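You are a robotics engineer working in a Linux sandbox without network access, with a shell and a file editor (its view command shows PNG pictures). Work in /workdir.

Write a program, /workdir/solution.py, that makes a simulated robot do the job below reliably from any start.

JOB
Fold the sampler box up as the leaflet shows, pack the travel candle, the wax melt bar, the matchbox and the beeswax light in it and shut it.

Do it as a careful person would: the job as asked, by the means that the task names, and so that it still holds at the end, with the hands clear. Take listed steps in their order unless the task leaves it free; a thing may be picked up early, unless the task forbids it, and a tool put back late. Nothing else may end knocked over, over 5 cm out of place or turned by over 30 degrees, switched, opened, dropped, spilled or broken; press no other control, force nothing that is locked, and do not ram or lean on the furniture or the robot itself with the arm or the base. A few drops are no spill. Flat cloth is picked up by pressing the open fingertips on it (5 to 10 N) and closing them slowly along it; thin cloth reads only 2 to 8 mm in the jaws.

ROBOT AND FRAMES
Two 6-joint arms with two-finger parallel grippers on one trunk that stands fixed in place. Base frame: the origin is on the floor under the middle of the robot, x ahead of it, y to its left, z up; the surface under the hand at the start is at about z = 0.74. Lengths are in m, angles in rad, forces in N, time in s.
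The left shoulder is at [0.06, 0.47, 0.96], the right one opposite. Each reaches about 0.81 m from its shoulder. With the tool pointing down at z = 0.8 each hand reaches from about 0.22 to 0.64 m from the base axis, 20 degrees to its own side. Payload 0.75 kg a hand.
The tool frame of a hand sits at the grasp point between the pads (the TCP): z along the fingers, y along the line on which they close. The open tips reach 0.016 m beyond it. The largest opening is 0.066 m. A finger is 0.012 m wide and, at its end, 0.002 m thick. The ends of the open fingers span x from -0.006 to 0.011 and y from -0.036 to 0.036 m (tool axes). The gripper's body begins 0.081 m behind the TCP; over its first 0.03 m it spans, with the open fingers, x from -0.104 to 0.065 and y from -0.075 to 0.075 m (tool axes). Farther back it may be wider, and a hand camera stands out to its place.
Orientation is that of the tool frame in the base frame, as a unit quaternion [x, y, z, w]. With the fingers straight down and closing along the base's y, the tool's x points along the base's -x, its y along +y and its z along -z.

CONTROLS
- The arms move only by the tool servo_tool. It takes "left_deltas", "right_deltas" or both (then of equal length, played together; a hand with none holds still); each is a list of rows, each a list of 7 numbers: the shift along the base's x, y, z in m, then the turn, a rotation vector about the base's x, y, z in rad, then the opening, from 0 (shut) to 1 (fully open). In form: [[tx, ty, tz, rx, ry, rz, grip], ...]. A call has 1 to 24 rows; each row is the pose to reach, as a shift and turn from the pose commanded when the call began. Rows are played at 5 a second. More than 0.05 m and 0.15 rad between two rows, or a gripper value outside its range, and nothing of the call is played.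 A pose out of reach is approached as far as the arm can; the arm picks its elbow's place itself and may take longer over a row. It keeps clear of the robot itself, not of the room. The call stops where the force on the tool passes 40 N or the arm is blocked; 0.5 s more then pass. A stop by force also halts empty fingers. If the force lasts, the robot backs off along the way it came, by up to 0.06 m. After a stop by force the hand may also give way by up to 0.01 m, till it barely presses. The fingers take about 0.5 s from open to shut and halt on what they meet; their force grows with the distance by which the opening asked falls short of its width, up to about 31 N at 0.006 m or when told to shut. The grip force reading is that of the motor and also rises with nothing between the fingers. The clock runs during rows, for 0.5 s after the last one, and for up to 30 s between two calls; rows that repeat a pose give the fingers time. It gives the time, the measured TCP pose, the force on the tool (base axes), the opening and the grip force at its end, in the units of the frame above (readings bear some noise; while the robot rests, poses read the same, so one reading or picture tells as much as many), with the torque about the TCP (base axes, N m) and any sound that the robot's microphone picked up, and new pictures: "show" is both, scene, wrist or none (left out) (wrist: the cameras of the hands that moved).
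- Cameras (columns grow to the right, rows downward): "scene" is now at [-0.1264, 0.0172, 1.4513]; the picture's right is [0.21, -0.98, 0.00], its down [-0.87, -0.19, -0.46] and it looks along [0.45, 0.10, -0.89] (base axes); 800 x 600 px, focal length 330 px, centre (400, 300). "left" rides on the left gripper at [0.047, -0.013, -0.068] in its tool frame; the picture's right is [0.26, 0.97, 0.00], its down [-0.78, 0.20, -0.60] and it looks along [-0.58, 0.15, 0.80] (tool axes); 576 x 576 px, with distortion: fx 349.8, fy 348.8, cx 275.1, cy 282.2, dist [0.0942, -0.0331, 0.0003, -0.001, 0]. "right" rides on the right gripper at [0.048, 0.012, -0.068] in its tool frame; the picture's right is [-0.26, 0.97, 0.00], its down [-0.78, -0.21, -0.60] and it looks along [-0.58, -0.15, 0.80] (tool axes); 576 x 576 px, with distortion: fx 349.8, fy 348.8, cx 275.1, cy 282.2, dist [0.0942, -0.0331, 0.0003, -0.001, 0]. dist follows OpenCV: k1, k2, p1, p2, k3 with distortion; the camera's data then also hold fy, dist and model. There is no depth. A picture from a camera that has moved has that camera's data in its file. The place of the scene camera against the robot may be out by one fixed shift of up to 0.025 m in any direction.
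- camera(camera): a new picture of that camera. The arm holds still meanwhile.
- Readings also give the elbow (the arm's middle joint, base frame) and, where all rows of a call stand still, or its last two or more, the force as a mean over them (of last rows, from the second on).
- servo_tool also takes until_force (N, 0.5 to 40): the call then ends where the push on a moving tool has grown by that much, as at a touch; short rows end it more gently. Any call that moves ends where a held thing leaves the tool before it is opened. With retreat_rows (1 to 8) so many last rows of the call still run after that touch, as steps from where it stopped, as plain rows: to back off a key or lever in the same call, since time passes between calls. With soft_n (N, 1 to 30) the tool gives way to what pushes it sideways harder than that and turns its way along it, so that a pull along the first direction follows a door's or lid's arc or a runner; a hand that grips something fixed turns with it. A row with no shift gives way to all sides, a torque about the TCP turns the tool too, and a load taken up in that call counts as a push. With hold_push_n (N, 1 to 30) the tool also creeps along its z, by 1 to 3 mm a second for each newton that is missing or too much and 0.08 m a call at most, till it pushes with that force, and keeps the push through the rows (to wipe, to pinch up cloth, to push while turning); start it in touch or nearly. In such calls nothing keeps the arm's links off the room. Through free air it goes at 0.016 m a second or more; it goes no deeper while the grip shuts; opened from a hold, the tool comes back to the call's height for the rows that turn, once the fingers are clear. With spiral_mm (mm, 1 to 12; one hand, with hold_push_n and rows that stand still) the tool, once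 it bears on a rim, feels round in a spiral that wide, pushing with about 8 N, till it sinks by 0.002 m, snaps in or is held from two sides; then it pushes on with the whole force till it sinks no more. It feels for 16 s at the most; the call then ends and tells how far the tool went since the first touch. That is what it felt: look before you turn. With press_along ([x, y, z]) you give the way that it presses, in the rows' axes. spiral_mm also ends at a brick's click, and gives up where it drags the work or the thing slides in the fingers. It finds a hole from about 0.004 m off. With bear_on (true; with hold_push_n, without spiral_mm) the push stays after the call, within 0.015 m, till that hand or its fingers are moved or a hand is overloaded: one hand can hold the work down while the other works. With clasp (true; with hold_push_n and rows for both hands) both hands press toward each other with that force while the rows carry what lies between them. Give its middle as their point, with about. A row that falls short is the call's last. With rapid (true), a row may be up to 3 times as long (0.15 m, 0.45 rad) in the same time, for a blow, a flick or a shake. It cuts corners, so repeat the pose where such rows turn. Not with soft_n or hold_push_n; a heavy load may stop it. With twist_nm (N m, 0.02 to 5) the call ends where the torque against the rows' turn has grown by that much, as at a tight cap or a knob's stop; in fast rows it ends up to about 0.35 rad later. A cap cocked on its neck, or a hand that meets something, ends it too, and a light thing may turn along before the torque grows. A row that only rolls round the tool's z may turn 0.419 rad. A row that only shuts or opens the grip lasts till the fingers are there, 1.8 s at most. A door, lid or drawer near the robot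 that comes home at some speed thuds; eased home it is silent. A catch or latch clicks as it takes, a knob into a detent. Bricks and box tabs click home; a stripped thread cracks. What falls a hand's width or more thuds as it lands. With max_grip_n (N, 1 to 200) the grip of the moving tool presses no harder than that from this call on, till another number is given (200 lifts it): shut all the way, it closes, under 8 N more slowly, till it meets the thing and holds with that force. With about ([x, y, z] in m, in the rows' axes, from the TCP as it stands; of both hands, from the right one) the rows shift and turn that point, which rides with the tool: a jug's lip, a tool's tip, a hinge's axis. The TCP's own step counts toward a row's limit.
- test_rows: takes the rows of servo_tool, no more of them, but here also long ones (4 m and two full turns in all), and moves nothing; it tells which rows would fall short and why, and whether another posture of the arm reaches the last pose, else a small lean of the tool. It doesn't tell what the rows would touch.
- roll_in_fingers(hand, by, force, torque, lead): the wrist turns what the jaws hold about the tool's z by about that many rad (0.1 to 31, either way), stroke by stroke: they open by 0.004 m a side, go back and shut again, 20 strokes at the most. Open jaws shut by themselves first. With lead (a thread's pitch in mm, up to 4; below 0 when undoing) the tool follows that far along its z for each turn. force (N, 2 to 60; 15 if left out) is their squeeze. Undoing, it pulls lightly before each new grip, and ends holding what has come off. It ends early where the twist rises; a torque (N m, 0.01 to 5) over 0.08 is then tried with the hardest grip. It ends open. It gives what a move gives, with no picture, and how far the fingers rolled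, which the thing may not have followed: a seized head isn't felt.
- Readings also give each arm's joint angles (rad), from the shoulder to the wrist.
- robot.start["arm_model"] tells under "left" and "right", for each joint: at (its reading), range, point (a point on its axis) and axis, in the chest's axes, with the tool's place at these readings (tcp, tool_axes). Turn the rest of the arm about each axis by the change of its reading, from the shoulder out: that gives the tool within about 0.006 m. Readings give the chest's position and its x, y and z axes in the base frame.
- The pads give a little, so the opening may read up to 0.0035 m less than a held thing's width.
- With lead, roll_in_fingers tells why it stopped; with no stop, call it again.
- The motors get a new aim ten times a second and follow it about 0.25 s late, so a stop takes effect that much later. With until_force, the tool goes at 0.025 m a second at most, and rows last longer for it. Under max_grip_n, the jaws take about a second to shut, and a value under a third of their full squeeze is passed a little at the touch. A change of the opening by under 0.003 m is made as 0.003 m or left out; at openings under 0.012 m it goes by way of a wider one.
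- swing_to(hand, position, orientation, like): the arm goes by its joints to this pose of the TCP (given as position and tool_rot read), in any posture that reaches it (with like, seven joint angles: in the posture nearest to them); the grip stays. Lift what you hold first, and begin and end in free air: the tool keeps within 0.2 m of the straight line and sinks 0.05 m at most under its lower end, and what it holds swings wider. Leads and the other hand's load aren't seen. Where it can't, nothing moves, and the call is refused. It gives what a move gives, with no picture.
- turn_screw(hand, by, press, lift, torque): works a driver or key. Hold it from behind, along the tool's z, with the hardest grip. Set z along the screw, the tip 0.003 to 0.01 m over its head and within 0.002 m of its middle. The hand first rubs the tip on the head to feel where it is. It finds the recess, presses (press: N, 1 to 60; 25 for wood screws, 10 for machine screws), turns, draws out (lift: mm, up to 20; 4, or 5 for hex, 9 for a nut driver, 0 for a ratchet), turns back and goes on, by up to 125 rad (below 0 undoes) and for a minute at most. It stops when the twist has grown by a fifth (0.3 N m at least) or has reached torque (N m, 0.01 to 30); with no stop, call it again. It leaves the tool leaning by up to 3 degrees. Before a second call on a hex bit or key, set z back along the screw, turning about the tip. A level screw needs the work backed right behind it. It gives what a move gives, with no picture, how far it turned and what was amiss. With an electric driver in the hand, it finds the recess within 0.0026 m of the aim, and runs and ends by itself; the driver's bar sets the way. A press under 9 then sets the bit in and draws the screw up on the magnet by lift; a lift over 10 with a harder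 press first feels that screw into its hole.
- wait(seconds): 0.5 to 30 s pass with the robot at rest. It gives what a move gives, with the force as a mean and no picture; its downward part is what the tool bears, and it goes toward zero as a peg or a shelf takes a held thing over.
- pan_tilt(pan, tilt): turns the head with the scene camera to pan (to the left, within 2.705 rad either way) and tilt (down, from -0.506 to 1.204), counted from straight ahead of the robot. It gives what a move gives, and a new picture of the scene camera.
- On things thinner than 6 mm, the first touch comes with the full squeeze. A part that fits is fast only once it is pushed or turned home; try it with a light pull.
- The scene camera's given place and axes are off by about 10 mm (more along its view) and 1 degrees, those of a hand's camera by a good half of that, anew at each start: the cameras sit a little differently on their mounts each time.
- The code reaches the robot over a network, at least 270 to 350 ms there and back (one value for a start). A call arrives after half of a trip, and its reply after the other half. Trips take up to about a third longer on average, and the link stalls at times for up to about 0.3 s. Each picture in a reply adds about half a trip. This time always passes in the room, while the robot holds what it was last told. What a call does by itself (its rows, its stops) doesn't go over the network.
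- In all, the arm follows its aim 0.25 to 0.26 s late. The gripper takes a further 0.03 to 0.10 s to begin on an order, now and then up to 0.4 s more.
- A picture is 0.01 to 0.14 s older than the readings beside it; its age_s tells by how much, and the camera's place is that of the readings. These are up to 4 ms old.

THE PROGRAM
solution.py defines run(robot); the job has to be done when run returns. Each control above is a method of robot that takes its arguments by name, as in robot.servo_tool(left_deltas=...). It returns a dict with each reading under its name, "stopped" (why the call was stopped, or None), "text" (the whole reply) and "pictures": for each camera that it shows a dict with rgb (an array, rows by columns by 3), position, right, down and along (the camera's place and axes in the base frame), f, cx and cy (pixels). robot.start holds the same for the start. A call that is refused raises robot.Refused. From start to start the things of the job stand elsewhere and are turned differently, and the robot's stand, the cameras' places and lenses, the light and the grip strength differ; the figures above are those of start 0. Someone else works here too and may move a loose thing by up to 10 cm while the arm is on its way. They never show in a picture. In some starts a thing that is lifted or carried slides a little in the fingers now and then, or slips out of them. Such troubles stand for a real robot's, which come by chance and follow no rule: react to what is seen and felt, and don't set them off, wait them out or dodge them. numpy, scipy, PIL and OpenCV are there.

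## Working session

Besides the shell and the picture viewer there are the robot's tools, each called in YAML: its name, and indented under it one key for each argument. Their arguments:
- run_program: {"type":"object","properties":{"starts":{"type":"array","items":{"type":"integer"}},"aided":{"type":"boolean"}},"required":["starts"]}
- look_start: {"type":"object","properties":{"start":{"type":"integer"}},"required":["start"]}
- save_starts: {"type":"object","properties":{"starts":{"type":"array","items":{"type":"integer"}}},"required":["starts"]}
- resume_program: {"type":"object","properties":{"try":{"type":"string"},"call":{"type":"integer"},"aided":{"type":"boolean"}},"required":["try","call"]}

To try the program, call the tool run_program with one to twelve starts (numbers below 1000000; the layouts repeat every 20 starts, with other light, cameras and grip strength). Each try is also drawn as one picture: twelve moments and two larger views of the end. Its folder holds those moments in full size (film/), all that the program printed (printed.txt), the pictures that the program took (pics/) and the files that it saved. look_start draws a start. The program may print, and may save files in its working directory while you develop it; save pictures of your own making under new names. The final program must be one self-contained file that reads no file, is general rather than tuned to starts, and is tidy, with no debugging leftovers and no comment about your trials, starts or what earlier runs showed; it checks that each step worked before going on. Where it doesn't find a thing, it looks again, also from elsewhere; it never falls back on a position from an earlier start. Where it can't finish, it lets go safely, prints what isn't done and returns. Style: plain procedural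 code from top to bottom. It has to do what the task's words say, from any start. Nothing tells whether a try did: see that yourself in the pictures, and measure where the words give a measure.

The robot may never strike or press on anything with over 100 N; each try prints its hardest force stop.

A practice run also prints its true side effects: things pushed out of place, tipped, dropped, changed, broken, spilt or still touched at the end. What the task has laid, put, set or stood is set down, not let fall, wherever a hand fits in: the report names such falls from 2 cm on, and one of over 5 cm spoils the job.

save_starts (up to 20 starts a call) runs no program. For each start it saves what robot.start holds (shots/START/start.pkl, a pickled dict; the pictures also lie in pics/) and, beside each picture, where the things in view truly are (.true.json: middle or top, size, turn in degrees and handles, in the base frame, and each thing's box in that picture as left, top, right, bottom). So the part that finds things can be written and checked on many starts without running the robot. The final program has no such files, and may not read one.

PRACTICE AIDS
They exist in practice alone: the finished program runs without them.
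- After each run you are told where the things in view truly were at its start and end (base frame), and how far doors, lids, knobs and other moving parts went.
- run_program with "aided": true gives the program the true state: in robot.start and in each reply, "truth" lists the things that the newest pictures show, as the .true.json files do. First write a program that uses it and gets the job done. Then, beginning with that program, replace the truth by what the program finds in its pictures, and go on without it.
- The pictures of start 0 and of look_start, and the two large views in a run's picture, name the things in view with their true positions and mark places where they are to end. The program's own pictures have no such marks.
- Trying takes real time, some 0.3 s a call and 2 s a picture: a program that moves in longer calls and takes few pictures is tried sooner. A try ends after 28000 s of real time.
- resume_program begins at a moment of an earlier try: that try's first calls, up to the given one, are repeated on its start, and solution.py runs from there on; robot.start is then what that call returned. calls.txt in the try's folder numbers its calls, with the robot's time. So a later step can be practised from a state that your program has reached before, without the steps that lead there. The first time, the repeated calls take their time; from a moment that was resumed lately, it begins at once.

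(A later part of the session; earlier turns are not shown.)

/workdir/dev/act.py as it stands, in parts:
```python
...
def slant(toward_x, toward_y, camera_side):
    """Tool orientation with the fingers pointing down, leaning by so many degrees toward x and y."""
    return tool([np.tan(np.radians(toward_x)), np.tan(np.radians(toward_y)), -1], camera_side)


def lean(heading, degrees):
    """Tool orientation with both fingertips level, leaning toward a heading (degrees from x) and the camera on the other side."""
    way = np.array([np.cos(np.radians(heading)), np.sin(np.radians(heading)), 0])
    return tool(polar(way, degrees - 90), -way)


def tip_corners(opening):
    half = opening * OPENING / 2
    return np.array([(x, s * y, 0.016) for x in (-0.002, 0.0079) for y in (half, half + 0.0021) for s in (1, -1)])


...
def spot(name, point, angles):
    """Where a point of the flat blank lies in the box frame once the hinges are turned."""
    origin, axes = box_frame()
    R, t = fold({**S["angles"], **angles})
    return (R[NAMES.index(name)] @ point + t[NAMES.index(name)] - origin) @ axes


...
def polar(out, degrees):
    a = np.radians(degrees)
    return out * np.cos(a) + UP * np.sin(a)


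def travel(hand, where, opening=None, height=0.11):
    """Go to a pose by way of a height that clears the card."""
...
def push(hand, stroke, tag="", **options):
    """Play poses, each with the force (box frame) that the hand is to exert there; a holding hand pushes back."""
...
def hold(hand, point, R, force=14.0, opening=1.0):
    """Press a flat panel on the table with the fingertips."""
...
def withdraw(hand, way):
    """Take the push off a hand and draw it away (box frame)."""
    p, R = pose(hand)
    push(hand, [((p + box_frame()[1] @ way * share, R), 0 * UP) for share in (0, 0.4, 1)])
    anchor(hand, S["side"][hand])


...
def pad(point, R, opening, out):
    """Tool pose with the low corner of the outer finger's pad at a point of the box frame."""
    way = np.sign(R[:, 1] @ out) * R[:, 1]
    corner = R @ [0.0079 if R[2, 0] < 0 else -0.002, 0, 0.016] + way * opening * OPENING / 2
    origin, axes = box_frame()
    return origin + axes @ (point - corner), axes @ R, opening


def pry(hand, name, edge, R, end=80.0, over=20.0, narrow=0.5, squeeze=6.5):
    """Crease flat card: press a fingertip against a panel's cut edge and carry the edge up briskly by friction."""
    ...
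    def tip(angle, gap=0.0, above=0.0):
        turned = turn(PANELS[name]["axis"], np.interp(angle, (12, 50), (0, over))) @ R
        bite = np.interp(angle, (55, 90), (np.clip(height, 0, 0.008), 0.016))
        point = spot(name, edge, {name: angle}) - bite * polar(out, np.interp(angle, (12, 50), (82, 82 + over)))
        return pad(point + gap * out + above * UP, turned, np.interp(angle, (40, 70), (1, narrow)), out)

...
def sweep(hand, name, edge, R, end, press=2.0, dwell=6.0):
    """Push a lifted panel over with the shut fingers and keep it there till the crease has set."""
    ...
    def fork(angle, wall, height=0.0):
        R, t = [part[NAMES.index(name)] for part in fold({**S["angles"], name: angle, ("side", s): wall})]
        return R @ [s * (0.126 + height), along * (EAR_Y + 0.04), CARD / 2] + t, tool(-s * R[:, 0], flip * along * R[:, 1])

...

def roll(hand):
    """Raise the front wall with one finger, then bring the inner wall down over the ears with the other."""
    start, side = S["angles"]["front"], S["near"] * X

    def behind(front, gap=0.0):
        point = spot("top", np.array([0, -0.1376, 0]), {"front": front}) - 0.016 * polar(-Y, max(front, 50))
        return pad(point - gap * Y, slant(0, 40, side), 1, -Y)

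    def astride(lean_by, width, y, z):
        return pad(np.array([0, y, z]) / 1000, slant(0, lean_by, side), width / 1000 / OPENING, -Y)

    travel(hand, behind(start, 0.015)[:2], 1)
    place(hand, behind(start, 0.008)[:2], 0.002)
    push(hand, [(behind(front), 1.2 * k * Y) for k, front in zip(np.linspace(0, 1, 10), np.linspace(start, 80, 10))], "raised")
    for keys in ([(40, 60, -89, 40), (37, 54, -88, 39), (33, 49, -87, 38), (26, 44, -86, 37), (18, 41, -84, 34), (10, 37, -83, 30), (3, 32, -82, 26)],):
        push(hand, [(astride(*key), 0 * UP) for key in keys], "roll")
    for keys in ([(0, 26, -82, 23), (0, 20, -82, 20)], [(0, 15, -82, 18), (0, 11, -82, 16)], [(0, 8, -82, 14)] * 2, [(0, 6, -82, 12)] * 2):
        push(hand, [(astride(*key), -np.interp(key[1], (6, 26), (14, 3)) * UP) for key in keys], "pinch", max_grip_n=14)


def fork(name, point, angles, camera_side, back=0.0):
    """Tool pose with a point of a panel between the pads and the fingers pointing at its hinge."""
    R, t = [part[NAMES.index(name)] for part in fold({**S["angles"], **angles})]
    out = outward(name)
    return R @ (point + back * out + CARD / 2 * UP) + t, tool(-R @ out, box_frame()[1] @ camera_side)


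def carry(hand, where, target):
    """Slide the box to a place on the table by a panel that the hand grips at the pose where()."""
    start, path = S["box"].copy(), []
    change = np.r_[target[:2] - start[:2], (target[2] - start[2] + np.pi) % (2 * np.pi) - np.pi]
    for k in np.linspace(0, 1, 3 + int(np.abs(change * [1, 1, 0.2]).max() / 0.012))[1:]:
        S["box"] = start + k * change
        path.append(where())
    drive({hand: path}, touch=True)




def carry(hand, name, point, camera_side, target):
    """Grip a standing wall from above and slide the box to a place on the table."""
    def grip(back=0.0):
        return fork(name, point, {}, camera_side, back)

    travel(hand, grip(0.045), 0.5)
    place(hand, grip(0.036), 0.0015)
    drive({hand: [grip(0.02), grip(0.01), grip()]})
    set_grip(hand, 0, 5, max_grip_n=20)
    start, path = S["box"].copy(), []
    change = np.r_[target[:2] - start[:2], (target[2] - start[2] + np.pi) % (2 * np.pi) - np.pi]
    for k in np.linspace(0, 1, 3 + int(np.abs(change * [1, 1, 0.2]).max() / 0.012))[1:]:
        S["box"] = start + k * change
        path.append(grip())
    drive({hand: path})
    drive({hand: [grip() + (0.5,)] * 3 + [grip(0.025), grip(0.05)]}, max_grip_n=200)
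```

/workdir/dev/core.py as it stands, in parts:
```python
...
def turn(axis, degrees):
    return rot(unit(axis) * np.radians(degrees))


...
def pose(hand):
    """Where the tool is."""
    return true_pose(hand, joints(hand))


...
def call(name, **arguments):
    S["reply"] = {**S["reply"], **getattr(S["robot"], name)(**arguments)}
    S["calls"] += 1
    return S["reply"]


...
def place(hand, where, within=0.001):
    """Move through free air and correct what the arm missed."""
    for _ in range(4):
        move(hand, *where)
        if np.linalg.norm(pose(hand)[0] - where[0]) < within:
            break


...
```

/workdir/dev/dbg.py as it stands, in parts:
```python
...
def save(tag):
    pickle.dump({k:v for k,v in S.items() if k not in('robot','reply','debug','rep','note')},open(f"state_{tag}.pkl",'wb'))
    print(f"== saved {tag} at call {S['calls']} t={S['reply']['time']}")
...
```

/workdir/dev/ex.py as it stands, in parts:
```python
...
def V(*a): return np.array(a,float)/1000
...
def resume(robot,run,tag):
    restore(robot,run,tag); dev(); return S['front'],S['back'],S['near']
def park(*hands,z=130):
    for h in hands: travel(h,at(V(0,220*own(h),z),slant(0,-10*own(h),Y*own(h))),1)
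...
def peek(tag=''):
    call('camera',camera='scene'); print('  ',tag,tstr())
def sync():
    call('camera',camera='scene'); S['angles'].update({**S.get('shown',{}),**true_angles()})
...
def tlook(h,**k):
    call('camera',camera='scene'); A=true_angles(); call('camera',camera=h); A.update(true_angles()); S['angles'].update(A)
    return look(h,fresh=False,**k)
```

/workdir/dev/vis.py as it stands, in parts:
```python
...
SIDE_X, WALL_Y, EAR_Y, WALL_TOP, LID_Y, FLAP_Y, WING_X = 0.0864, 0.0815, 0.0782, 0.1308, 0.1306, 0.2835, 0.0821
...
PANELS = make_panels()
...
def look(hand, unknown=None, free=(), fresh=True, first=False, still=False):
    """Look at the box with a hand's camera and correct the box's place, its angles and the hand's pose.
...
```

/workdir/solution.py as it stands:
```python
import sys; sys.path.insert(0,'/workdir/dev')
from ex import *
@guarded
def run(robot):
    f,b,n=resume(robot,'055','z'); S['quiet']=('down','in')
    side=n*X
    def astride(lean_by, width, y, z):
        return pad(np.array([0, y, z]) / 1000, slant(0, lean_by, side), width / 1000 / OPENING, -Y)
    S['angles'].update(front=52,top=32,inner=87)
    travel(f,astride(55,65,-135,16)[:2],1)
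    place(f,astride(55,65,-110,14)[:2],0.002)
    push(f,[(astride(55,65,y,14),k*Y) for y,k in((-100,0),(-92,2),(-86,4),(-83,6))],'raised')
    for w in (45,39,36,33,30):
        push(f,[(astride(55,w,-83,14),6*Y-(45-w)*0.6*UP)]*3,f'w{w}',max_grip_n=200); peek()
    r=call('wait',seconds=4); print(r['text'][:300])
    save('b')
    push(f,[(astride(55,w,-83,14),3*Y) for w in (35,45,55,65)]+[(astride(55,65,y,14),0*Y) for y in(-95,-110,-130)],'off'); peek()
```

```bash
cd /workdir; cat runs/053*/solution.py; cat runs/053*/printed.txt | cut -c1-190
```

```text
import sys; sys.path.insert(0,'/workdir/dev')
from ex import *
@guarded
def run(robot):
    f,b,n=resume(robot,'051','b'); S['quiet']=('down','in','dwelt'); S['angles']['back ear',-1]=74; S['angles']['side',1]=87; tlook(b)
    hold(b,V(0,50,2.8),lean(-90,35),13,0.42); tlook(f)
    def show(): park(f); tlook(f); print({k:S['angles'][k] for k in('front','top','inner')})
    for k in range(4):
        pry(f,'inner',V(0,-185.8,0),slant(0,8,X*n)); show()
        if S['angles']['inner']+S['angles']['top']>28: break
    sweep(f,'inner',V(0,-185.8,0),slant(0,8,X*n),155); show()
    assert S['angles']['inner']>70
    for k in range(3):
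        pry(f,'front',V(0,-137.6,0),slant(0,8,X*n),55,0,1); show()
        if S['angles']['front']>15: break
    save('a'); assert S['angles']['front']>15
    roll(f); save('b'); peek('rolled'); print(S['reply']['text'][-300:])
#378 look r 0.70 rot=(0.2 0.4 -1.0) d=(-5.3 -1.3 -0.8)  TRUE  box=(417 -22 1) -180
#380 look r 0.76 rot=(0.3 0.6 0.2) d=(1.5 -1.4 -0.3)  TRUE bear-=75 box=(417 -22 1) -180
#387 look l 0.77 rot=(-0.3 -0.2 0.2) d=(-2.0 0.7 -1.6)  TRUE side+=91 bear+=71 bear-=69 box=(416 -22 0) -180
   z error -1.3
#394 pried l tip=(8.8 -129.4 34.9) miss=(-0.8 -2.2 0.4) F=(6 -7 1) w=33.0  TRUE inner=12 box=(418 -25 0) 179
#398 look l 0.83 rot=(0.0 -0.1 1.4) d=(-7.7 1.5 -1.2)  TRUE  box=(418 -25 0) 179
{'front': 0.1, 'top': -0.3, 'inner': 11.8}
#405 pried l tip=(0.9 -130.1 36.4) miss=(-8.8 -2.9 4.1) F=(6 -11 4) w=34.0  TRUE top=12 inner=67 box=(419 -27 0) 178
#409 look l 0.84 rot=(0.0 0.1 0.7) d=(-2.9 0.6 -0.4)  TRUE inner=33 box=(419 -27 0) 178
{'front': -0.0, 'top': -0.3, 'inner': 32.8}
#412 swept l tip=(6.6 -108.5 16.5) miss=(-1.4 -2.1 2.1) F=(-4 3 5) w=0.0  TRUE top=8 inner=145 fear+=77 box=(419 -27 0) 178
#418 look l 0.64 rot=(-0.3 0.0 -0.0) d=(0.1 2.2 -2.1)  TRUE inner=86 fear+=75 box=(419 -27 0) 178
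{'front': 1.2, 'top': -0.3, 'inner': 86.4}
   z error -2.9
#425 pried l tip=(5.3 -74.5 51.0) miss=(-8.6 -5.5 -2.1) F=(6 -9 1) w=66.0  TRUE front=60 top=2 side+=88 fear+=87 side-=86 fear-=85 box=(420 -30 0) 177
#429 look l 0.79 rot=(0.3 -0.0 0.9) d=(-4.2 0.7 -1.0)  TRUE front=29 fear+=81 fear-=77 box=(419 -30 0) 177
{'front': 28.6, 'top': 1.5, 'inner': 86.8}
== saved a at call 429 t=973.2
#434 raised l tip=(4.8 -68.8 70.2) miss=(-2.1 -6.3 -1.0) F=(6 -7 1) w=66.0  TRUE front=72 fear+=88 fear-=87 box=(419 -30 0) 177
#435 roll l tip=(3.4 -74.0 67.4) miss=(-1.5 0.2 8.0) F=(-1 -1 14) w=37.4  TRUE front=78 box=(419 -30 0) 177
#436 roll l tip=(-5.7 -70.8 62.4) miss=(-10.2 -0.2 18.3) F=(5 -8 14) w=34.0  TRUE front=81 box=(419 -30 0) 177
#437 roll l tip=(-5.2 -70.1 57.3) miss=(-9.6 1.4 22.8) F=(6 -8 16) w=24.5  TRUE front=86 box=(419 -30 0) 177
#438 roll l tip=(-5.2 -74.0 56.0) miss=(-9.6 2.4 29.1) F=(-2 1 10) w=13.3  TRUE front=88 inner=94 box=(419 -30 0) 177
#439 roll l tip=(-5.9 -73.4 55.7) miss=(-10.1 5.4 34.8) F=(1 -3 31) w=8.8  TRUE front=91 inner=96 box=(419 -30 0) 177
== saved b at call 439 t=996.2
   rolled TRUE  box=(419 -30 0) 177
taken
== saved z at call 440 t=996.2
```

```bash
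cd /workdir; python3 - <<'EOF'
s=open('dev/act.py').read()
# drop the older duplicate of carry
a=s.index("def carry(hand, where, target):"); b=s.index("def carry(hand, name, point")
s=s[:a]+s[b:]
s+='''

def lift_front(hand, squeeze=4.0, end=80):
    """Crease the front wall: press a fingertip against the inner wall's cut edge and carry the whole strip up."""
    R, edge, start = slant(0, 8, S["near"] * X), np.array([0, -0.1858, 0]), S["angles"].get("front", 0.0)

    def tip(angle, gap=0.0, above=0.0):
        bent = {"front": angle, "top": min(0.5 * (angle - start), 7), "inner": S["angles"].get("inner", 0) + min(0.45 * (angle - start), 6)}
        slope = sum(bent.values())
        turned = turn(-X, -np.interp(slope, (5, 40), (0, 20))) @ R
        point = spot("inner", edge, bent) - np.interp(slope, (55, 90), (0, 0.016)) * polar(-Y, 100)
        return pad(point - gap * Y + above * UP, turned, 1, -Y)

    travel(hand, tip(start, 0.007, 0.02)[:2], 1, 0.07)
    place(hand, tip(start, 0.007, 0.004)[:2])
    stroke = [(tip(start, 0.007), 0 * UP)]
    stroke += [(tip(start, gap), share * 6 * Y - 6 * UP) for gap, share in ((0.007, 0), (0.004, 0.2), (0, 0.6), (0, 1))]
    push(hand, stroke, "in")
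    p, R1 = pose(hand)
    error = (p + tip_corners(1) @ R1.T)[:, 2].min() - TABLE
    print("   z error %.1f" % (error * 1000))
    S["shift"][hand] = S["shift"][hand] - np.clip(error, -0.004, 0.004) * UP
    stroke = [(tip(start), 6 * Y - 2.4 * UP)]
    stroke += [(tip(angle), np.interp(angle, (2, 8, 25, 45), (6, squeeze, squeeze - 1, 1)) * Y) for angle in start + (end - start) * np.linspace(0, 1, 11)[1:] ** 1.6]
    push(hand, stroke, "pried")
    withdraw(hand, 0.04 * UP - 0.02 * Y)
'''
s=s.replace('turned = turn(-X, -np.interp(slope, (5, 40), (0, 20))) @ R','turned = turn(X, np.interp(slope, (5, 40), (0, 20))) @ R')
open('dev/act.py','w').write(s)
EOF
python3 - <<'EOF'
import sys; sys.path.insert(0,'/workdir/dev')
from act import *
R=slant(0,8,X); print(R[:,2], (turn(X,20)@R)[:,2], (turn(PANELS['inner']['axis'],20)@R)[:,2])
EOF
```

```text
[ 0.          0.1391731  -0.99026807] [ 0.          0.46947156 -0.88294759] [ 0.         -0.20791169 -0.9781476 ]
```

```bash
cd /workdir; sed -i 's/turned = turn(X, np.interp(slope, (5, 40), (0, 20))) @ R/turned = turn(-X, np.interp(slope, (12, 50), (0, 15))) @ R/' dev/act.py
cat > solution.py <<'EOF'
import sys; sys.path.insert(0,'/workdir/dev')
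from ex import *
@guarded
def run(robot):
    f,b,n=resume(robot,'051','b'); S['quiet']=('down','in','dwelt'); S['angles']['back ear',-1]=74; S['angles']['side',1]=87; tlook(b)
    hold(b,V(0,50,2.8),lean(-90,35),13,0.42); tlook(f); save('a')
    def show(): park(f); tlook(f); print({k:S['angles'][k] for k in('front','top','inner')})
    for k in range(3):
        lift_front(f); show()
        if S['angles']['inner']+S['angles']['front']>28: break
EOF
```

```text
(no output)
```

resume_program:
  try: "051_start2"
  call: 376
  aided: true

```text
start 2: the program ran to its end; ended at 947 s after 41 calls; force stops 0; side effects: sampler is still touched; picture: runs/057_start2/film.png
truly, at the start (base frame, m): sampler box middle [0.409, 0.002, 0.741], turned -174.0 degrees; travel candle middle [0.472, -0.392, 0.75], turned -117.0 degrees; sampler box inside top [0.409, 0.0, 0.743], turned -174.0 degrees; wax melt bar middle [0.298, -0.356, 0.749], turned -61.0 degrees; matchbox middle [0.671, -0.171, 0.748], turned 128.0 degrees; beeswax light middle [0.515, 0.232, 0.749], turned 166.0 degrees; sampler box right side middle [0.299, -0.009, 0.741], turned to 0.0 degrees (shut 90.0, open 0.0); sampler box front wall middle [0.398, 0.108, 0.741], turned to -0.0 degrees (shut 90.0, open 0.0); sampler box right front ear middle [0.288, 0.098, 0.741], turned to -0.0 degrees (shut 90.0, open 0.0); sampler box right lid wing middle [0.33, -0.218, 0.741], turned to 0.0 degrees (shut 90.0, open 0.0); sampler box wall top middle [0.396, 0.135, 0.741], turned to -0.0 degrees (shut 90.0, open 0.0); sampler box lid middle [0.43, -0.204, 0.741], turned to 0.0 degrees (shut 90.0, open 0.0); sampler box inner wall middle [0.393, 0.163, 0.741], turned to 0.0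 degrees (shut 90.0, open 0.0); sampler box right back ear middle [0.31, -0.114, 0.741], turned to 0.0 degrees (shut 90.0, open 0.0); sampler box back wall middle [0.42, -0.104, 0.741], turned to -0.0 degrees (shut 90.0, open 0.0); sampler box lid flap middle [0.44, -0.3, 0.741], turned to 0.0 degrees (shut 90.0, open 0.0)
truly, at the end (base frame, m): sampler box middle [0.417, -0.028, 0.741], turned -180.0 degrees; travel candle middle [0.472, -0.392, 0.75], turned -117.0 degrees; sampler box inside top [0.417, -0.03, 0.743], turned -180.0 degrees; wax melt bar middle [0.362, -0.439, 0.749], turned -83.0 degrees; matchbox middle [0.671, -0.171, 0.748], turned 128.0 degrees; beeswax light middle [0.419, 0.42, 0.749], turned 166.0 degrees; sampler box back wall middle [0.417, -0.135, 0.742], turned to 0.3 degrees (shut 90.0, open 0.0); sampler box left back ear middle [0.478, -0.117, 0.766], turned to 67.7 degrees (shut 90.0, open 0.0); sampler box right back ear middle [0.356, -0.116, 0.766], turned to 70.6 degrees (shut 90.0, open 0.0); sampler box left side middle [0.504, -0.028, 0.766], turned to 90.0 degrees (shut 90.0, open 0.0); sampler box right side middle [0.33, -0.029, 0.766], turned to 89.2 degrees (shut 90.0, open 0.0); sampler box left front ear middle [0.475, 0.057, 0.766], turned to 75.9 degrees (shut 90.0, open 0.0); sampler box lid middle [0.417, -0.236, 0.742], turned to -0.3 degrees (shut 90.0, open 0.0); sampler box right front ear middle [0.358, 0.057, 0.766], turned to 75.2 degrees (shut 90.0, open 0.0); sampler box inner wall middle [0.417, 0.133, 0.742], turned to -0.4 degrees (shut 90.0, open 0.0); sampler box front wall middle [0.417, 0.078, 0.742], turned to 0.6 degrees (shut 90.0, open 0.0)
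truly, parts that move: sampler box right side turns from 90 (shut) to 0 (open) degrees: 0 at the start, 0 to 89.7 on the way, 89.2 at the end; sampler box front wall turns from 90 (shut) to 0 (open) degrees: -0 at the start, -0 to 0.9 on the way, 0.6 at the end; sampler box right front ear turns from 90 (shut) to 0 (open) degrees: -0 at the start, -0 to 75.2 on the way, 75.2 at the end; sampler box right lid wing turns from 90 (shut) to 0 (open) degrees: 0 at the start, 0 to 0.1 on the way, 0.1 at the end; sampler box wall top turns from 90 (shut) to 0 (open) degrees: -0 at the start, -0.5 to -0 on the way, -0.5 at the end; sampler box lid turns from 90 (shut) to 0 (open) degrees: 0 at the start, -0.3 to 0 on the way, -0.3 at the end; sampler box inner wall turns from 90 (shut) to 0 (open) degrees: 0 at the start, -0.4 to 0.3 on the way, -0.4 at the end; sampler box right back ear turns from 90 (shut) to 0 (open) degrees: 0 at the start, 0 to 73.3 on the way, 70.6 at the end
#378 look r 0.70 rot=(0.2 0.4 -1.0) d=(-5.3 -1.3 -0.8)  TRUE  box=(417 -22 1) -180
#380 look r 0.74 rot=(0.3 0.4 -0.0) d=(0.9 -1.9 -0.3)  TRUE bear-=75 box=(417 -22 1) -180
#387 look l 0.77 rot=(-0.3 -0.2 0.4) d=(-2.3 1.4 -1.3)  TRUE side+=90 bear+=71 side-=91 bear-=71 box=(416 -22 0) -180
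== saved a at call 387 t=882.4
   z error -0.9
#394 pried l tip=(5.4 -60.3 83.4) miss=(-2.8 -4.2 -2.2) F=(11 -19 2) w=65.6  TRUE  box=(416 -23 0) -180
#398 look l 0.76 rot=(0.0 -0.1 -0.0) d=(0.4 2.2 -0.2)  TRUE  box=(415 -24 0) -180
{'front': 0.8, 'top': -0.3, 'inner': -0.3}
   z error 0.1
#402 pried l tip=(5.2 -60.6 85.9) miss=(-2.9 -4.1 0.3) F=(11 -19 2) w=65.6  TRUE  box=(415 -26 0) -180
#406 look l 0.71 rot=(0.0 -0.1 -0.0) d=(-0.1 2.1 0.0)  TRUE  box=(415 -26 0) -180
{'front': 0.5, 'top': -0.3, 'inner': -0.3}
   z error -0.1
#413 pried l tip=(5.0 -60.6 88.4) miss=(-3.0 -4.1 2.8) F=(11 -23 3) w=65.6  TRUE  box=(417 -28 0) -180
#417 look l 0.78 rot=(-0.0 0.0 0.2) d=(-2.2 2.1 -0.4)  TRUE  box=(417 -28 0) -180
{'front': 0.6, 'top': -0.3, 'inner': -0.4}
== saved z at call 417 t=945.5
```

```bash
cd /workdir; python3 - <<'EOF'
s=open('dev/act.py').read()
s=s.replace('def lift_front(hand, squeeze=4.0, end=80):','def lift_front(hand, squeeze=4.0, end=80, rows=10, first=6.0):')
s=s.replace("(6, squeeze, squeeze - 1, 1)) * Y) for angle in start + (end - start) * np.linspace(0, 1, 11)[1:] ** 1.6]","(first, squeeze, squeeze - 1, 1)) * Y) for angle in start + (end - start) * np.linspace(0, 1, rows + 1)[1:] ** 1.4]")
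s=s.replace("share * 6 * Y - 6 * UP)","share * first * Y - 6 * UP)").replace("[(tip(start), 6 * Y - 2.4 * UP)]","[(tip(start), first * Y - 2.4 * UP)]")
open('dev/act.py','w').write(s)
EOF
cat > solution.py <<'EOF'
import sys; sys.path.insert(0,'/workdir/dev')
from ex import *
@guarded
def run(robot):
    f,b,n=resume(robot,'057','a'); S['quiet']=('down','dwelt')
    def show(): park(f); tlook(f); print({k:S['angles'][k] for k in('front','top','inner')})
    for sq,end,rows in ((6.5,3,2),(6.5,6,3),(6.5,11,4),(6.5,20,5)):
        lift_front(f,sq,end,rows,6.5); show()
        if S['angles']['inner']+S['angles']['front']>10: break
EOF
```

```text
(no output)
```

resume_program:
  try: "057_start2"
  call: 387
  aided: true

```text
start 2: the program ran to its end; ended at 967 s after 42 calls; force stops 0; side effects: sampler is still touched; picture: runs/058_start2/film.png
truly, at the start (base frame, m): sampler box middle [0.409, 0.002, 0.741], turned -174.0 degrees; travel candle middle [0.472, -0.392, 0.75], turned -117.0 degrees; sampler box inside top [0.409, 0.0, 0.743], turned -174.0 degrees; wax melt bar middle [0.298, -0.356, 0.749], turned -61.0 degrees; matchbox middle [0.671, -0.171, 0.748], turned 128.0 degrees; beeswax light middle [0.515, 0.232, 0.749], turned 166.0 degrees; sampler box right side middle [0.299, -0.009, 0.741], turned to 0.0 degrees (shut 90.0, open 0.0); sampler box front wall middle [0.398, 0.108, 0.741], turned to -0.0 degrees (shut 90.0, open 0.0); sampler box right front ear middle [0.288, 0.098, 0.741], turned to -0.0 degrees (shut 90.0, open 0.0); sampler box right lid wing middle [0.33, -0.218, 0.741], turned to 0.0 degrees (shut 90.0, open 0.0); sampler box wall top middle [0.396, 0.135, 0.741], turned to -0.0 degrees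 (shut 90.0, open 0.0); sampler box lid middle [0.43, -0.204, 0.741], turned to 0.0 degrees (shut 90.0, open 0.0); sampler box inner wall middle [0.393, 0.163, 0.741], turned to 0.0 degrees (shut 90.0, open 0.0); sampler box right back ear middle [0.31, -0.114, 0.741], turned to 0.0 degrees (shut 90.0, open 0.0); sampler box back wall middle [0.42, -0.104, 0.741], turned to -0.0 degrees (shut 90.0, open 0.0); sampler box lid flap middle [0.44, -0.3, 0.741], turned to 0.0 degrees (shut 90.0, open 0.0)
truly, at the end (base frame, m): sampler box middle [0.414, -0.026, 0.741], turned -180.0 degrees; travel candle middle [0.472, -0.392, 0.75], turned -117.0 degrees; sampler box inside top [0.414, -0.027, 0.743], turned -180.0 degrees; wax melt bar middle [0.362, -0.439, 0.749], turned -83.0 degrees; matchbox middle [0.671, -0.171, 0.748], turned 128.0 degrees; beeswax light middle [0.419, 0.42, 0.749], turned 166.0 degrees; sampler box back wall middle [0.415, -0.132, 0.742], turned to 0.4 degrees (shut 90.0, open 0.0); sampler box left back ear middle [0.475, -0.113, 0.766], turned to 70.1 degrees (shut 90.0, open 0.0); sampler box right back ear middle [0.354, -0.113, 0.766], turned to 70.7 degrees (shut 90.0, open 0.0); sampler box left side middle [0.5, -0.025, 0.766], turned to 90.0 degrees (shut 90.0, open 0.0); sampler box right side middle [0.327, -0.026, 0.766], turned to 89.6 degrees (shut 90.0, open 0.0); sampler box inner wall middle [0.413, 0.135, 0.748], turned to 2.1 degrees (shut 90.0, open 0.0); sampler box left front ear middle [0.471, 0.06, 0.766], turned to 75.9 degrees (shut 90.0, open 0.0); sampler box lid middle [0.415, -0.233, 0.742], turned to -0.4 degrees (shut 90.0, open 0.0); sampler box right front ear middle [0.355, 0.06, 0.766], turned to 75.0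 degrees (shut 90.0, open 0.0); sampler box front wall middle [0.413, 0.081, 0.741], turned to -0.0 degrees (shut 90.0, open 0.0)
truly, parts that move: sampler box right side turns from 90 (shut) to 0 (open) degrees: 0 at the start, 0 to 89.6 on the way, 89.6 at the end; sampler box front wall turns from 90 (shut) to 0 (open) degrees: -0 at the start, -0 to 6.8 on the way, -0 at the end; sampler box right front ear turns from 90 (shut) to 0 (open) degrees: -0 at the start, -0 to 75.1 on the way, 75 at the end; sampler box right lid wing turns from 90 (shut) to 0 (open) degrees: 0 at the start, 0 to 0.1 on the way, 0.1 at the end; sampler box wall top turns from 90 (shut) to 0 (open) degrees: -0 at the start, -0.3 to 30 on the way, 10.5 at the end; sampler box lid turns from 90 (shut) to 0 (open) degrees: 0 at the start, -0.4 to 0 on the way, -0.4 at the end; sampler box inner wall turns from 90 (shut) to 0 (open) degrees: 0 at the start, -0.1 to 16.1 on the way, 2.1 at the end; sampler box right back ear turns from 90 (shut) to 0 (open) degrees: 0 at the start, 0 to 73.3 on the way, 70.7 at the end
#393 in l tip=(11.2 -150.6 4.6) miss=(-7.5 -13.0 2.9) F=(1 -14 -0) w=66.0  TRUE  box=(416 -22 0) -180
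   z error -0.6
#394 pried l tip=(11.0 -150.1 9.1) miss=(-4.5 -17.4 -9.1) F=(0 -15 -3) w=66.0  TRUE front=2 box=(416 -23 0) -180
#398 look l 0.75 rot=(-0.1 -0.0 0.0) d=(0.8 2.3 -0.8)  TRUE  box=(415 -24 0) -180
{'front': 0.8, 'top': -0.3, 'inner': 0.2}
#403 in l tip=(14.5 -150.7 4.8) miss=(-4.3 -13.2 1.7) F=(6 -17 -2) w=66.0  TRUE  box=(415 -24 0) -180
   z error -0.4
#404 pried l tip=(13.8 -149.3 18.6) miss=(-2.2 -17.5 -6.8) F=(4 -15 -2) w=66.0  TRUE front=4 top=6 inner=5 box=(415 -25 0) -180
#408 look l 0.76 rot=(-0.0 -0.1 0.0) d=(0.3 1.1 -0.4)  TRUE  box=(414 -25 0) -180
{'front': 0.3, 'top': -0.3, 'inner': 0.9}
#414 in l tip=(7.8 -150.8 5.2) miss=(-11.0 -13.3 2.4) F=(4 -19 -2) w=66.0  TRUE  box=(414 -25 0) -180
   z error 0.0
#415 pried l tip=(7.5 -144.4 31.0) miss=(-9.5 -16.2 -5.5) F=(3 -16 2) w=66.0  TRUE front=5 top=14 inner=13 box=(414 -25 0) -180
#419 look l 0.73 rot=(0.1 -0.1 -0.1) d=(0.2 0.3 0.2)  TRUE  box=(414 -25 0) -180
{'front': 0.3, 'top': -0.3, 'inner': 0.2}
#424 in l tip=(9.4 -150.9 4.3) miss=(-9.2 -13.3 2.1) F=(-1 -14 -0) w=66.0  TRUE  box=(414 -26 0) -180
   z error -0.8
#425 pried l tip=(9.5 -132.3 48.2) miss=(-7.8 -9.6 -1.8) F=(4 -12 3) w=66.0  TRUE front=7 top=30 inner=16 box=(414 -26 0) -180
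#429 look l 0.68 rot=(-0.7 0.1 -0.3) d=(2.1 5.6 -4.8)  TRUE inner=2 box=(414 -26 0) -180
{'front': -0.0, 'top': -0.3, 'inner': 2.1}
== saved z at call 429 t=965.4
```

```bash
cd /workdir; python3 - <<'EOF'
s=open('dev/act.py').read()
a=s.index("def lift_front(")
s=s[:a]+'''def lift_front(hand, squeeze=5.5, end=75, rows=11):
    """Crease the front wall: press a fingertip against the inner wall's cut edge and carry the whole strip up."""
    R, edge = slant(0, 8, S["near"] * X), np.array([0, -0.1858, 0])
    start = {name: S["angles"].get(name, 0.0) for name in ("front", "top", "inner")}
    height = spot("inner", edge, {})[2]

    def tip(rise, gap=0.0, above=0.0):
        bent = {"front": start["front"] + rise, "top": start["top"] + min(0.6 * rise, 12), "inner": start["inner"] + min(0.5 * rise, 7)}
        slope = sum(bent.values())
        bite = np.interp(rise, (40, 70), (np.clip(height, 0, 0.008), 0.018))
        point = spot("inner", edge, bent) - bite * polar(-Y, max(82, slope))
        return pad(point - gap * Y + above * UP, R, 1, -Y)

    down = 6 * UP * (height < 0.008)
    travel(hand, tip(0, 0.007, 0.02)[:2], 1, 0.11)
    place(hand, tip(0, 0.007, 0.004)[:2])
    stroke = [(tip(0, 0.007), 0 * UP)]
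    stroke += [(tip(0, gap), share * squeeze * Y - down) for gap, share in ((0.007, 0), (0.004, 0.2), (0, 0.6), (0, 1))]
    push(hand, stroke, "in")
    if down.any():
        p, R1 = pose(hand)
        error = (p + tip_corners(1) @ R1.T)[:, 2].min() - TABLE
        print("   z error %.1f" % (error * 1000))
        S["shift"][hand] = S["shift"][hand] - np.clip(error, -0.004, 0.004) * UP
    stroke = [(tip(0), squeeze * Y - 0.4 * down)]
    stroke += [(tip(rise), np.interp(rise, (18, 50), (squeeze, 1.5)) * Y) for rise in (end - start["front"]) * np.linspace(0, 1, rows + 1)[1:] ** 1.5]
    push(hand, stroke, "pried")
    withdraw(hand, 0.04 * UP - 0.02 * Y)
'''
open('dev/act.py','w').write(s)
EOF
cat > solution.py <<'EOF'
import sys; sys.path.insert(0,'/workdir/dev')
from ex import *
@guarded
def run(robot):
    f,b,n=resume(robot,'057','a'); S['quiet']=('down','dwelt','in')
    def show(): park(f,z=160); tlook(f); print({k:S['angles'][k] for k in('front','top','inner')})
    for k in range(3):
        lift_front(f); show()
        if S['angles']['front']>14: break
EOF
```

```text
(no output)
```

resume_program:
  try: "057_start2"
  call: 387
  aided: true

```text
start 2: the program ran to its end; ended at 947 s after 29 calls; force stops 0; side effects: sampler is still touched; sampler left back ear is still touched; picture: runs/059_start2/film.png
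truly, at the start (base frame, m): sampler box middle [0.409, 0.002, 0.741], turned -174.0 degrees; travel candle middle [0.472, -0.392, 0.75], turned -117.0 degrees; sampler box inside top [0.409, 0.0, 0.743], turned -174.0 degrees; wax melt bar middle [0.298, -0.356, 0.749], turned -61.0 degrees; matchbox middle [0.671, -0.171, 0.748], turned 128.0 degrees; beeswax light middle [0.515, 0.232, 0.749], turned 166.0 degrees; sampler box right side middle [0.299, -0.009, 0.741], turned to 0.0 degrees (shut 90.0, open 0.0); sampler box front wall middle [0.398, 0.108, 0.741], turned to -0.0 degrees (shut 90.0, open 0.0); sampler box right front ear middle [0.288, 0.098, 0.741], turned to -0.0 degrees (shut 90.0, open 0.0); sampler box right lid wing middle [0.33, -0.218, 0.741], turned to 0.0 degrees (shut 90.0, open 0.0); sampler box wall top middle [0.396, 0.135, 0.741], turned to -0.0 degrees (shut 90.0, open 0.0); sampler box lid middle [0.43, -0.204, 0.741], turned to 0.0 degrees (shut 90.0, open 0.0); sampler box inner wall middle [0.393, 0.163, 0.741], turned to 0.0 degrees (shut 90.0, open 0.0); sampler box right back ear middle [0.31, -0.114, 0.741], turned to 0.0 degrees (shut 90.0, open 0.0); sampler box back wall middle [0.42, -0.104, 0.741], turned to -0.0 degrees (shut 90.0, open 0.0); sampler box lid flap middle [0.44, -0.3, 0.741], turned to 0.0 degrees (shut 90.0, open 0.0)
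truly, at the end (base frame, m): sampler box middle [0.415, -0.024, 0.741], turned -180.0 degrees; travel candle middle [0.472, -0.392, 0.75], turned -117.0 degrees; sampler box inside top [0.415, -0.026, 0.743], turned -180.0 degrees; wax melt bar middle [0.362, -0.439, 0.749], turned -83.0 degrees; matchbox middle [0.671, -0.171, 0.748], turned 128.0 degrees; beeswax light middle [0.419, 0.42, 0.749], turned 166.0 degrees; sampler box back wall middle [0.415, -0.131, 0.742], turned to 0.5 degrees (shut 90.0, open 0.0); sampler box left back ear middle [0.477, -0.113, 0.767], turned to 67.8 degrees (shut 90.0, open 0.0); sampler box right back ear middle [0.352, -0.113, 0.767], turned to 67.8 degrees (shut 90.0, open 0.0); sampler box left side middle [0.502, -0.024, 0.766], turned to 88.1 degrees (shut 90.0, open 0.0); sampler box right side middle [0.327, -0.025, 0.766], turned to 86.8 degrees (shut 90.0, open 0.0); sampler box lid middle [0.415, -0.232, 0.742], turned to -0.5 degrees (shut 90.0, open 0.0); sampler box left front ear middle [0.473, 0.061, 0.767], turned to 75.9 degrees (shut 90.0, open 0.0); sampler box right front ear middle [0.355, 0.061, 0.768], turned to 75.3 degrees (shut 90.0, open 0.0); sampler box front wall middle [0.414, 0.082, 0.744], turned to 5.6 degrees (shut 90.0, open 0.0); sampler box inner wall middle [0.414, 0.134, 0.76], turned to 1.3 degrees (shut 90.0, open 0.0)
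truly, parts that move: sampler box right side turns from 90 (shut) to 0 (open) degrees: 0 at the start, 0 to 89.7 on the way, 86.8 at the end; sampler box front wall turns from 90 (shut) to 0 (open) degrees: -0 at the start, -0 to 5.6 on the way, 5.6 at the end; sampler box right front ear turns from 90 (shut) to 0 (open) degrees: -0 at the start, -0 to 75.3 on the way, 75.3 at the end; sampler box right lid wing turns from 90 (shut) to 0 (open) degrees: 0 at the start, 0 to 0 on the way, 0 at the end; sampler box wall top turns from 90 (shut) to 0 (open) degrees: -0 at the start, -0.3 to 22.8 on the way, 18.8 at the end; sampler box lid turns from 90 (shut) to 0 (open) degrees: 0 at the start, -0.6 to 0 on the way, -0.5 at the end; sampler box inner wall turns from 90 (shut) to 0 (open) degrees: 0 at the start, -0.3 to 3.5 on the way, 1.3 at the end; sampler box right back ear turns from 90 (shut) to 0 (open) degrees: 0 at the start, 0 to 71 on the way, 67.8 at the end
   z error -0.8
#394 pried l tip=(5.1 -55.7 91.0) miss=(-3.9 0.5 -0.8) F=(6 -8 1) w=65.6  TRUE top=5 box=(416 -23 0) -180
#398 look l 0.74 rot=(-0.5 -0.2 0.2) d=(-0.2 5.1 -3.4)  TRUE  box=(415 -24 0) -180
{'front': 0.0, 'top': -0.3, 'inner': -0.2}
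   z error -3.4
#402 pried l tip=(10.7 -58.3 89.7) miss=(1.6 -1.8 -2.1) F=(6 -7 0) w=65.6  TRUE front=5 top=18 side+=88 bear+=68 side-=89 box=(415 -25 0) -180
#406 look l 0.63 rot=(0.2 0.1 -0.2) d=(1.7 -4.5 -3.8)  TRUE  box=(415 -25 0) -180
{'front': 4.7, 'top': -0.3, 'inner': 0.5}
#412 pried l tip=(8.3 -56.3 90.8) miss=(-0.8 -0.0 -1.0) F=(6 -8 -0) w=65.6  TRUE  box=(415 -24 0) -180
#416 look l 0.65 rot=(0.0 0.0 -0.0) d=(0.1 -0.5 0.2)  TRUE  box=(415 -24 0) -180
{'front': 5.6, 'top': -0.3, 'inner': 1.3}
== saved z at call 416 t=945.8
```

```bash
cd /workdir; python3 - <<'EOF'
s=open('dev/act.py').read()
a=s.index("def lift_front(")
s=s[:a]
s=s.replace("point = spot(name, edge, {name: angle}) - bite * polar(out, np.interp(angle, (12, 50), (82, 82 + over)))",
 "give = np.interp(angle - start, (0, 35), (0, 5)) * (name == \"top\")\n        point = spot(name, edge, {name: angle - 1.5 * give, PANELS[name][\"parent\"]: S[\"angles\"].get(PANELS[name][\"parent\"], 0) + give})\n        point = point - bite * polar(out, np.interp(angle, (12, 50), (82, 82 + over)))")
a=s.index("def roll(hand):"); b=s.index("def fork(name")
s=s[:a]+'''def roll(hand):
    """Raise the front wall with one finger, then bring the inner wall down over the ears with the other."""
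    start, side = S["angles"]["front"], S["near"] * X

    def behind(front, gap=0.0):
        point = spot("front", np.array([0, -WALL_TOP, 0]), {"front": front}) - 0.016 * polar(-Y, max(front, 50))
        return pad(point - gap * Y, slant(0, 40, side), 1, -Y)

    def astride(lean_by, width, y, z):
        return pad(np.array([0, y, z]) / 1000, slant(0, lean_by, side), width / 1000 / OPENING, -Y)

    travel(hand, behind(start, 0.015)[:2], 1)
    place(hand, behind(start, 0.008)[:2], 0.002)
    push(hand, [(behind(front), 2.5 * k * Y) for k, front in zip(np.linspace(0, 1, 10), np.linspace(start, 88, 10))], "raised")
    for keys in ([(40, 58, -83, 28, 0), (38, 50, -83, 25, 2), (35, 45, -83, 23, 4)], [(30, 40, -83, 21, 5), (22, 32, -83, 20, 4)], [(12, 23, -83, 20, 3), (5, 16, -83, 20, 2)],
                 [(0, 12, -83, 20, 2)] * 2, [(0, 8, -83, 20, 2)] * 2):
        push(hand, [(astride(*key[:4]), 2.5 * Y - key[4] * UP) for key in keys], "roll")


'''+s[b:]
open('dev/act.py','w').write(s)
EOF
cat > solution.py <<'EOF'
import sys; sys.path.insert(0,'/workdir/dev')
from ex import *
@guarded
def run(robot):
    f,b,n=resume(robot,'057','a'); S['quiet']=('down','dwelt','in')
    def show(**k): park(f); look(f,**k)
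    for k in range(4):
        pry(f,'top',V(0,-185.8,0),slant(0,8,X*n),squeeze=5.5); show(unknown={'top':(0,60)})
        if S['angles']['top']>28: break
    sweep(f,'top',V(0,-185.8,0),slant(0,8,X*n),138,dwell=3); show(unknown={'top':(40,100)})
    for k in range(3):
        pry(f,'front',V(0,-130.8,0),slant(0,16,X*n),55,0,1); show(unknown={'front':(0,50)})
        if S['angles']['front']>15: break
    save('a'); assert S['angles']['front']>15
    roll(f); save('b'); peek('rolled')
EOF
```

```text
(no output)
```

resume_program:
  try: "057_start2"
  call: 387
  aided: true

```text
start 2: the program ran to its end; ended at 1011 s after 57 calls; force stops 0; side effects: sampler is still touched; picture: runs/060_start2/film.png
truly, at the start (base frame, m): sampler box middle [0.409, 0.002, 0.741], turned -174.0 degrees; travel candle middle [0.472, -0.392, 0.75], turned -117.0 degrees; sampler box inside top [0.409, 0.0, 0.743], turned -174.0 degrees; wax melt bar middle [0.298, -0.356, 0.749], turned -61.0 degrees; matchbox middle [0.671, -0.171, 0.748], turned 128.0 degrees; beeswax light middle [0.515, 0.232, 0.749], turned 166.0 degrees; sampler box right side middle [0.299, -0.009, 0.741], turned to 0.0 degrees (shut 90.0, open 0.0); sampler box front wall middle [0.398, 0.108, 0.741], turned to -0.0 degrees (shut 90.0, open 0.0); sampler box right front ear middle [0.288, 0.098, 0.741], turned to -0.0 degrees (shut 90.0, open 0.0); sampler box right lid wing middle [0.33, -0.218, 0.741], turned to 0.0 degrees (shut 90.0, open 0.0); sampler box wall top middle [0.396, 0.135, 0.741], turned to -0.0 degrees (shut 90.0, open 0.0); sampler box lid middle [0.43, -0.204, 0.741], turned to 0.0 degrees (shut 90.0, open 0.0); sampler box inner wall middle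 [0.393, 0.163, 0.741], turned to 0.0 degrees (shut 90.0, open 0.0); sampler box right back ear middle [0.31, -0.114, 0.741], turned to 0.0 degrees (shut 90.0, open 0.0); sampler box back wall middle [0.42, -0.104, 0.741], turned to -0.0 degrees (shut 90.0, open 0.0); sampler box lid flap middle [0.44, -0.3, 0.741], turned to 0.0 degrees (shut 90.0, open 0.0)
truly, at the end (base frame, m): sampler box middle [0.415, -0.023, 0.741], turned 179.0 degrees; travel candle middle [0.472, -0.392, 0.75], turned -117.0 degrees; sampler box inside top [0.415, -0.024, 0.743], turned 179.0 degrees; wax melt bar middle [0.362, -0.439, 0.749], turned -83.0 degrees; matchbox middle [0.671, -0.171, 0.748], turned 128.0 degrees; beeswax light middle [0.419, 0.42, 0.749], turned 166.0 degrees; sampler box back wall middle [0.413, -0.129, 0.742], turned to 0.4 degrees (shut 90.0, open 0.0); sampler box left back ear middle [0.474, -0.112, 0.765], turned to 69.3 degrees (shut 90.0, open 0.0); sampler box right back ear middle [0.353, -0.109, 0.766], turned to 70.6 degrees (shut 90.0, open 0.0); sampler box left side middle [0.501, -0.024, 0.766], turned to 90.9 degrees (shut 90.0, open 0.0); sampler box right side middle [0.328, -0.021, 0.766], turned to 89.7 degrees (shut 90.0, open 0.0); sampler box left front ear middle [0.474, 0.062, 0.766], turned to 75.8 degrees (shut 90.0, open 0.0); sampler box lid middle [0.412, -0.23, 0.742], turned to -0.4 degrees (shut 90.0, open 0.0); sampler box right front ear middle [0.358, 0.064, 0.766], turned to 75.0 degrees (shut 90.0, open 0.0); sampler box inner wall middle [0.417, 0.137, 0.752], turned to 17.9 degrees (shut 90.0, open 0.0); sampler box front wall middle [0.416, 0.084, 0.742], turned to 0.1 degrees (shut 90.0, open 0.0)
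truly, parts that move: sampler box right side turns from 90 (shut) to 0 (open) degrees: 0 at the start, 0 to 89.7 on the way, 89.7 at the end; sampler box front wall turns from 90 (shut) to 0 (open) degrees: -0 at the start, -0.1 to 1.9 on the way, 0.1 at the end; sampler box right front ear turns from 90 (shut) to 0 (open) degrees: -0 at the start, -0 to 75.1 on the way, 75 at the end; sampler box right lid wing turns from 90 (shut) to 0 (open) degrees: 0 at the start, 0 to 0 on the way, 0 at the end; sampler box wall top turns from 90 (shut) to 0 (open) degrees: -0 at the start, -0.3 to 23.1 on the way, 5.1 at the end; sampler box lid turns from 90 (shut) to 0 (open) degrees: 0 at the start, -0.5 to 0 on the way, -0.4 at the end; sampler box inner wall turns from 90 (shut) to 0 (open) degrees: 0 at the start, 0 to 56 on the way, 17.9 at the end; sampler box right back ear turns from 90 (shut) to 0 (open) degrees: 0 at the start, 0 to 71 on the way, 70.6 at the end
   z error -0.4
#394 pried l tip=(8.8 -125.7 45.0) miss=(-1.0 -2.2 -0.1) F=(5 -8 1) w=33.0  TRUE top=2 inner=3 box=(416 -23 0) 180
#397 look l 0.79 rot=(0.1 -0.1 0.3) d=(-1.4 0.1 -0.3) top=7[1, 4] TRUE  box=(416 -23 0) 180
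   z error -0.6
#404 pried l tip=(6.8 -128.1 43.8) miss=(-2.9 -4.2 0.6) F=(6 -11 4) w=33.7  TRUE front=2 top=23 inner=56 box=(417 -25 0) 179
#407 look l 0.77 rot=(-0.1 0.0 0.5) d=(-2.5 0.3 -1.5) top=29[1, 4] TRUE inner=27 box=(416 -25 0) 179
#410 swept l tip=(5.7 -104.9 26.5) miss=(-3.0 -5.2 -2.1) F=(-1 2 1) w=0.0  TRUE top=7 box=(416 -25 0) 179
#415 look l 0.73 rot=(-0.1 -0.1 -0.0) d=(0.2 -0.5 -1.5) top=82[0, 4] TRUE  box=(416 -25 0) 179
   z error 1.6
#421 pried l tip=(13.0 -68.9 51.7) miss=(0.1 -1.8 -2.2) F=(6 -6 1) w=66.0  TRUE inner=18 box=(416 -24 0) 179
#424 look l 0.71 rot=(-0.1 -0.0 0.0) d=(0.2 -0.7 1.3) front=0[1, 1] TRUE  box=(416 -25 0) 179
   z error 1.9
#431 pried l tip=(14.1 -67.8 53.3) miss=(1.4 -0.7 -0.5) F=(5 -6 0) w=66.0  TRUE  box=(416 -23 0) 179
#434 look l 0.74 rot=(0.0 0.1 0.2) d=(0.4 -0.9 2.5) front=0[1, 1] TRUE  box=(416 -23 0) 179
   z error 2.1
#441 pried l tip=(13.1 -67.3 52.1) miss=(0.4 -0.2 -1.6) F=(6 -6 1) w=66.0  TRUE  box=(415 -22 0) 179
#444 look l 0.73 rot=(0.1 -0.0 -0.0) d=(0.6 -0.4 2.2) front=1[1, 1] TRUE  box=(415 -23 0) 179
== saved a at call 444 t=1010.3
ERR AssertionError() ['run:14']
== saved z at call 444 t=1010.3
```

```bash
cd /workdir; cat >> dev/act.py <<'EOF'


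def raise_front(hand):
    """Slide a fingertip under the lifted strip, stand the front wall up and fold the strip's end over the ears."""
    R = slant(0, 50, S["near"] * X)

    def tip(y, z):
        return pad(np.array([0, y, z]), R, 1, -Y)

    def behind(reach, **angles):
        return pad(spot("inner", np.array([0, -0.1376 - reach, 0]), {"top": 0, "inner": 0, **angles}), R, 1, -Y)

    travel(hand, tip(-0.2, 0.02)[:2], 1)
    place(hand, tip(-0.198, 0.006)[:2])
    push(hand, [(tip(y, 0.0016), force * Y - 3 * UP) for y, force in ((-0.198, 0), (-0.198, 0), (-0.192, 1), (-0.186, 2), (-0.18, 3), (-0.174, 3.5))], "under")
    push(hand, [(behind(np.interp(front, (0, 40, 90), (0.034, 0.026, 0.016)), front=front), 2 * Y + 1.5 * polar(-Y, front + 90)) for front in np.linspace(4, 90, 12)], "stood")
    push(hand, [(behind(0.016, front=90, top=top), 5 * polar(Y, -top)) for top in np.linspace(0, 90, 7)], "top")
    push(hand, [(behind(0.02, front=90, top=92, inner=inner), 5 * polar(Y, -90 - 0.3 * inner)) for inner in (10, 20, 30, 40)], "inner")
    call("wait", seconds=3)
    withdraw(hand, 0.05 * UP)
EOF
cat > solution.py <<'EOF'
import sys; sys.path.insert(0,'/workdir/dev')
from ex import *
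@guarded
def run(robot):
    f,b,n=resume(robot,'057','a'); S['quiet']=('down','dwelt','in')
    def show(**k): park(f); look(f,**k)
    pry(f,'top',V(0,-185.8,0),slant(0,8,X*n),38,squeeze=6.5); show(unknown={'top':(0,40)})
    raise_front(f); park(f); sync(); tlook(f); save('a'); print(S['angles'])
EOF
```

```text
(no output)
```

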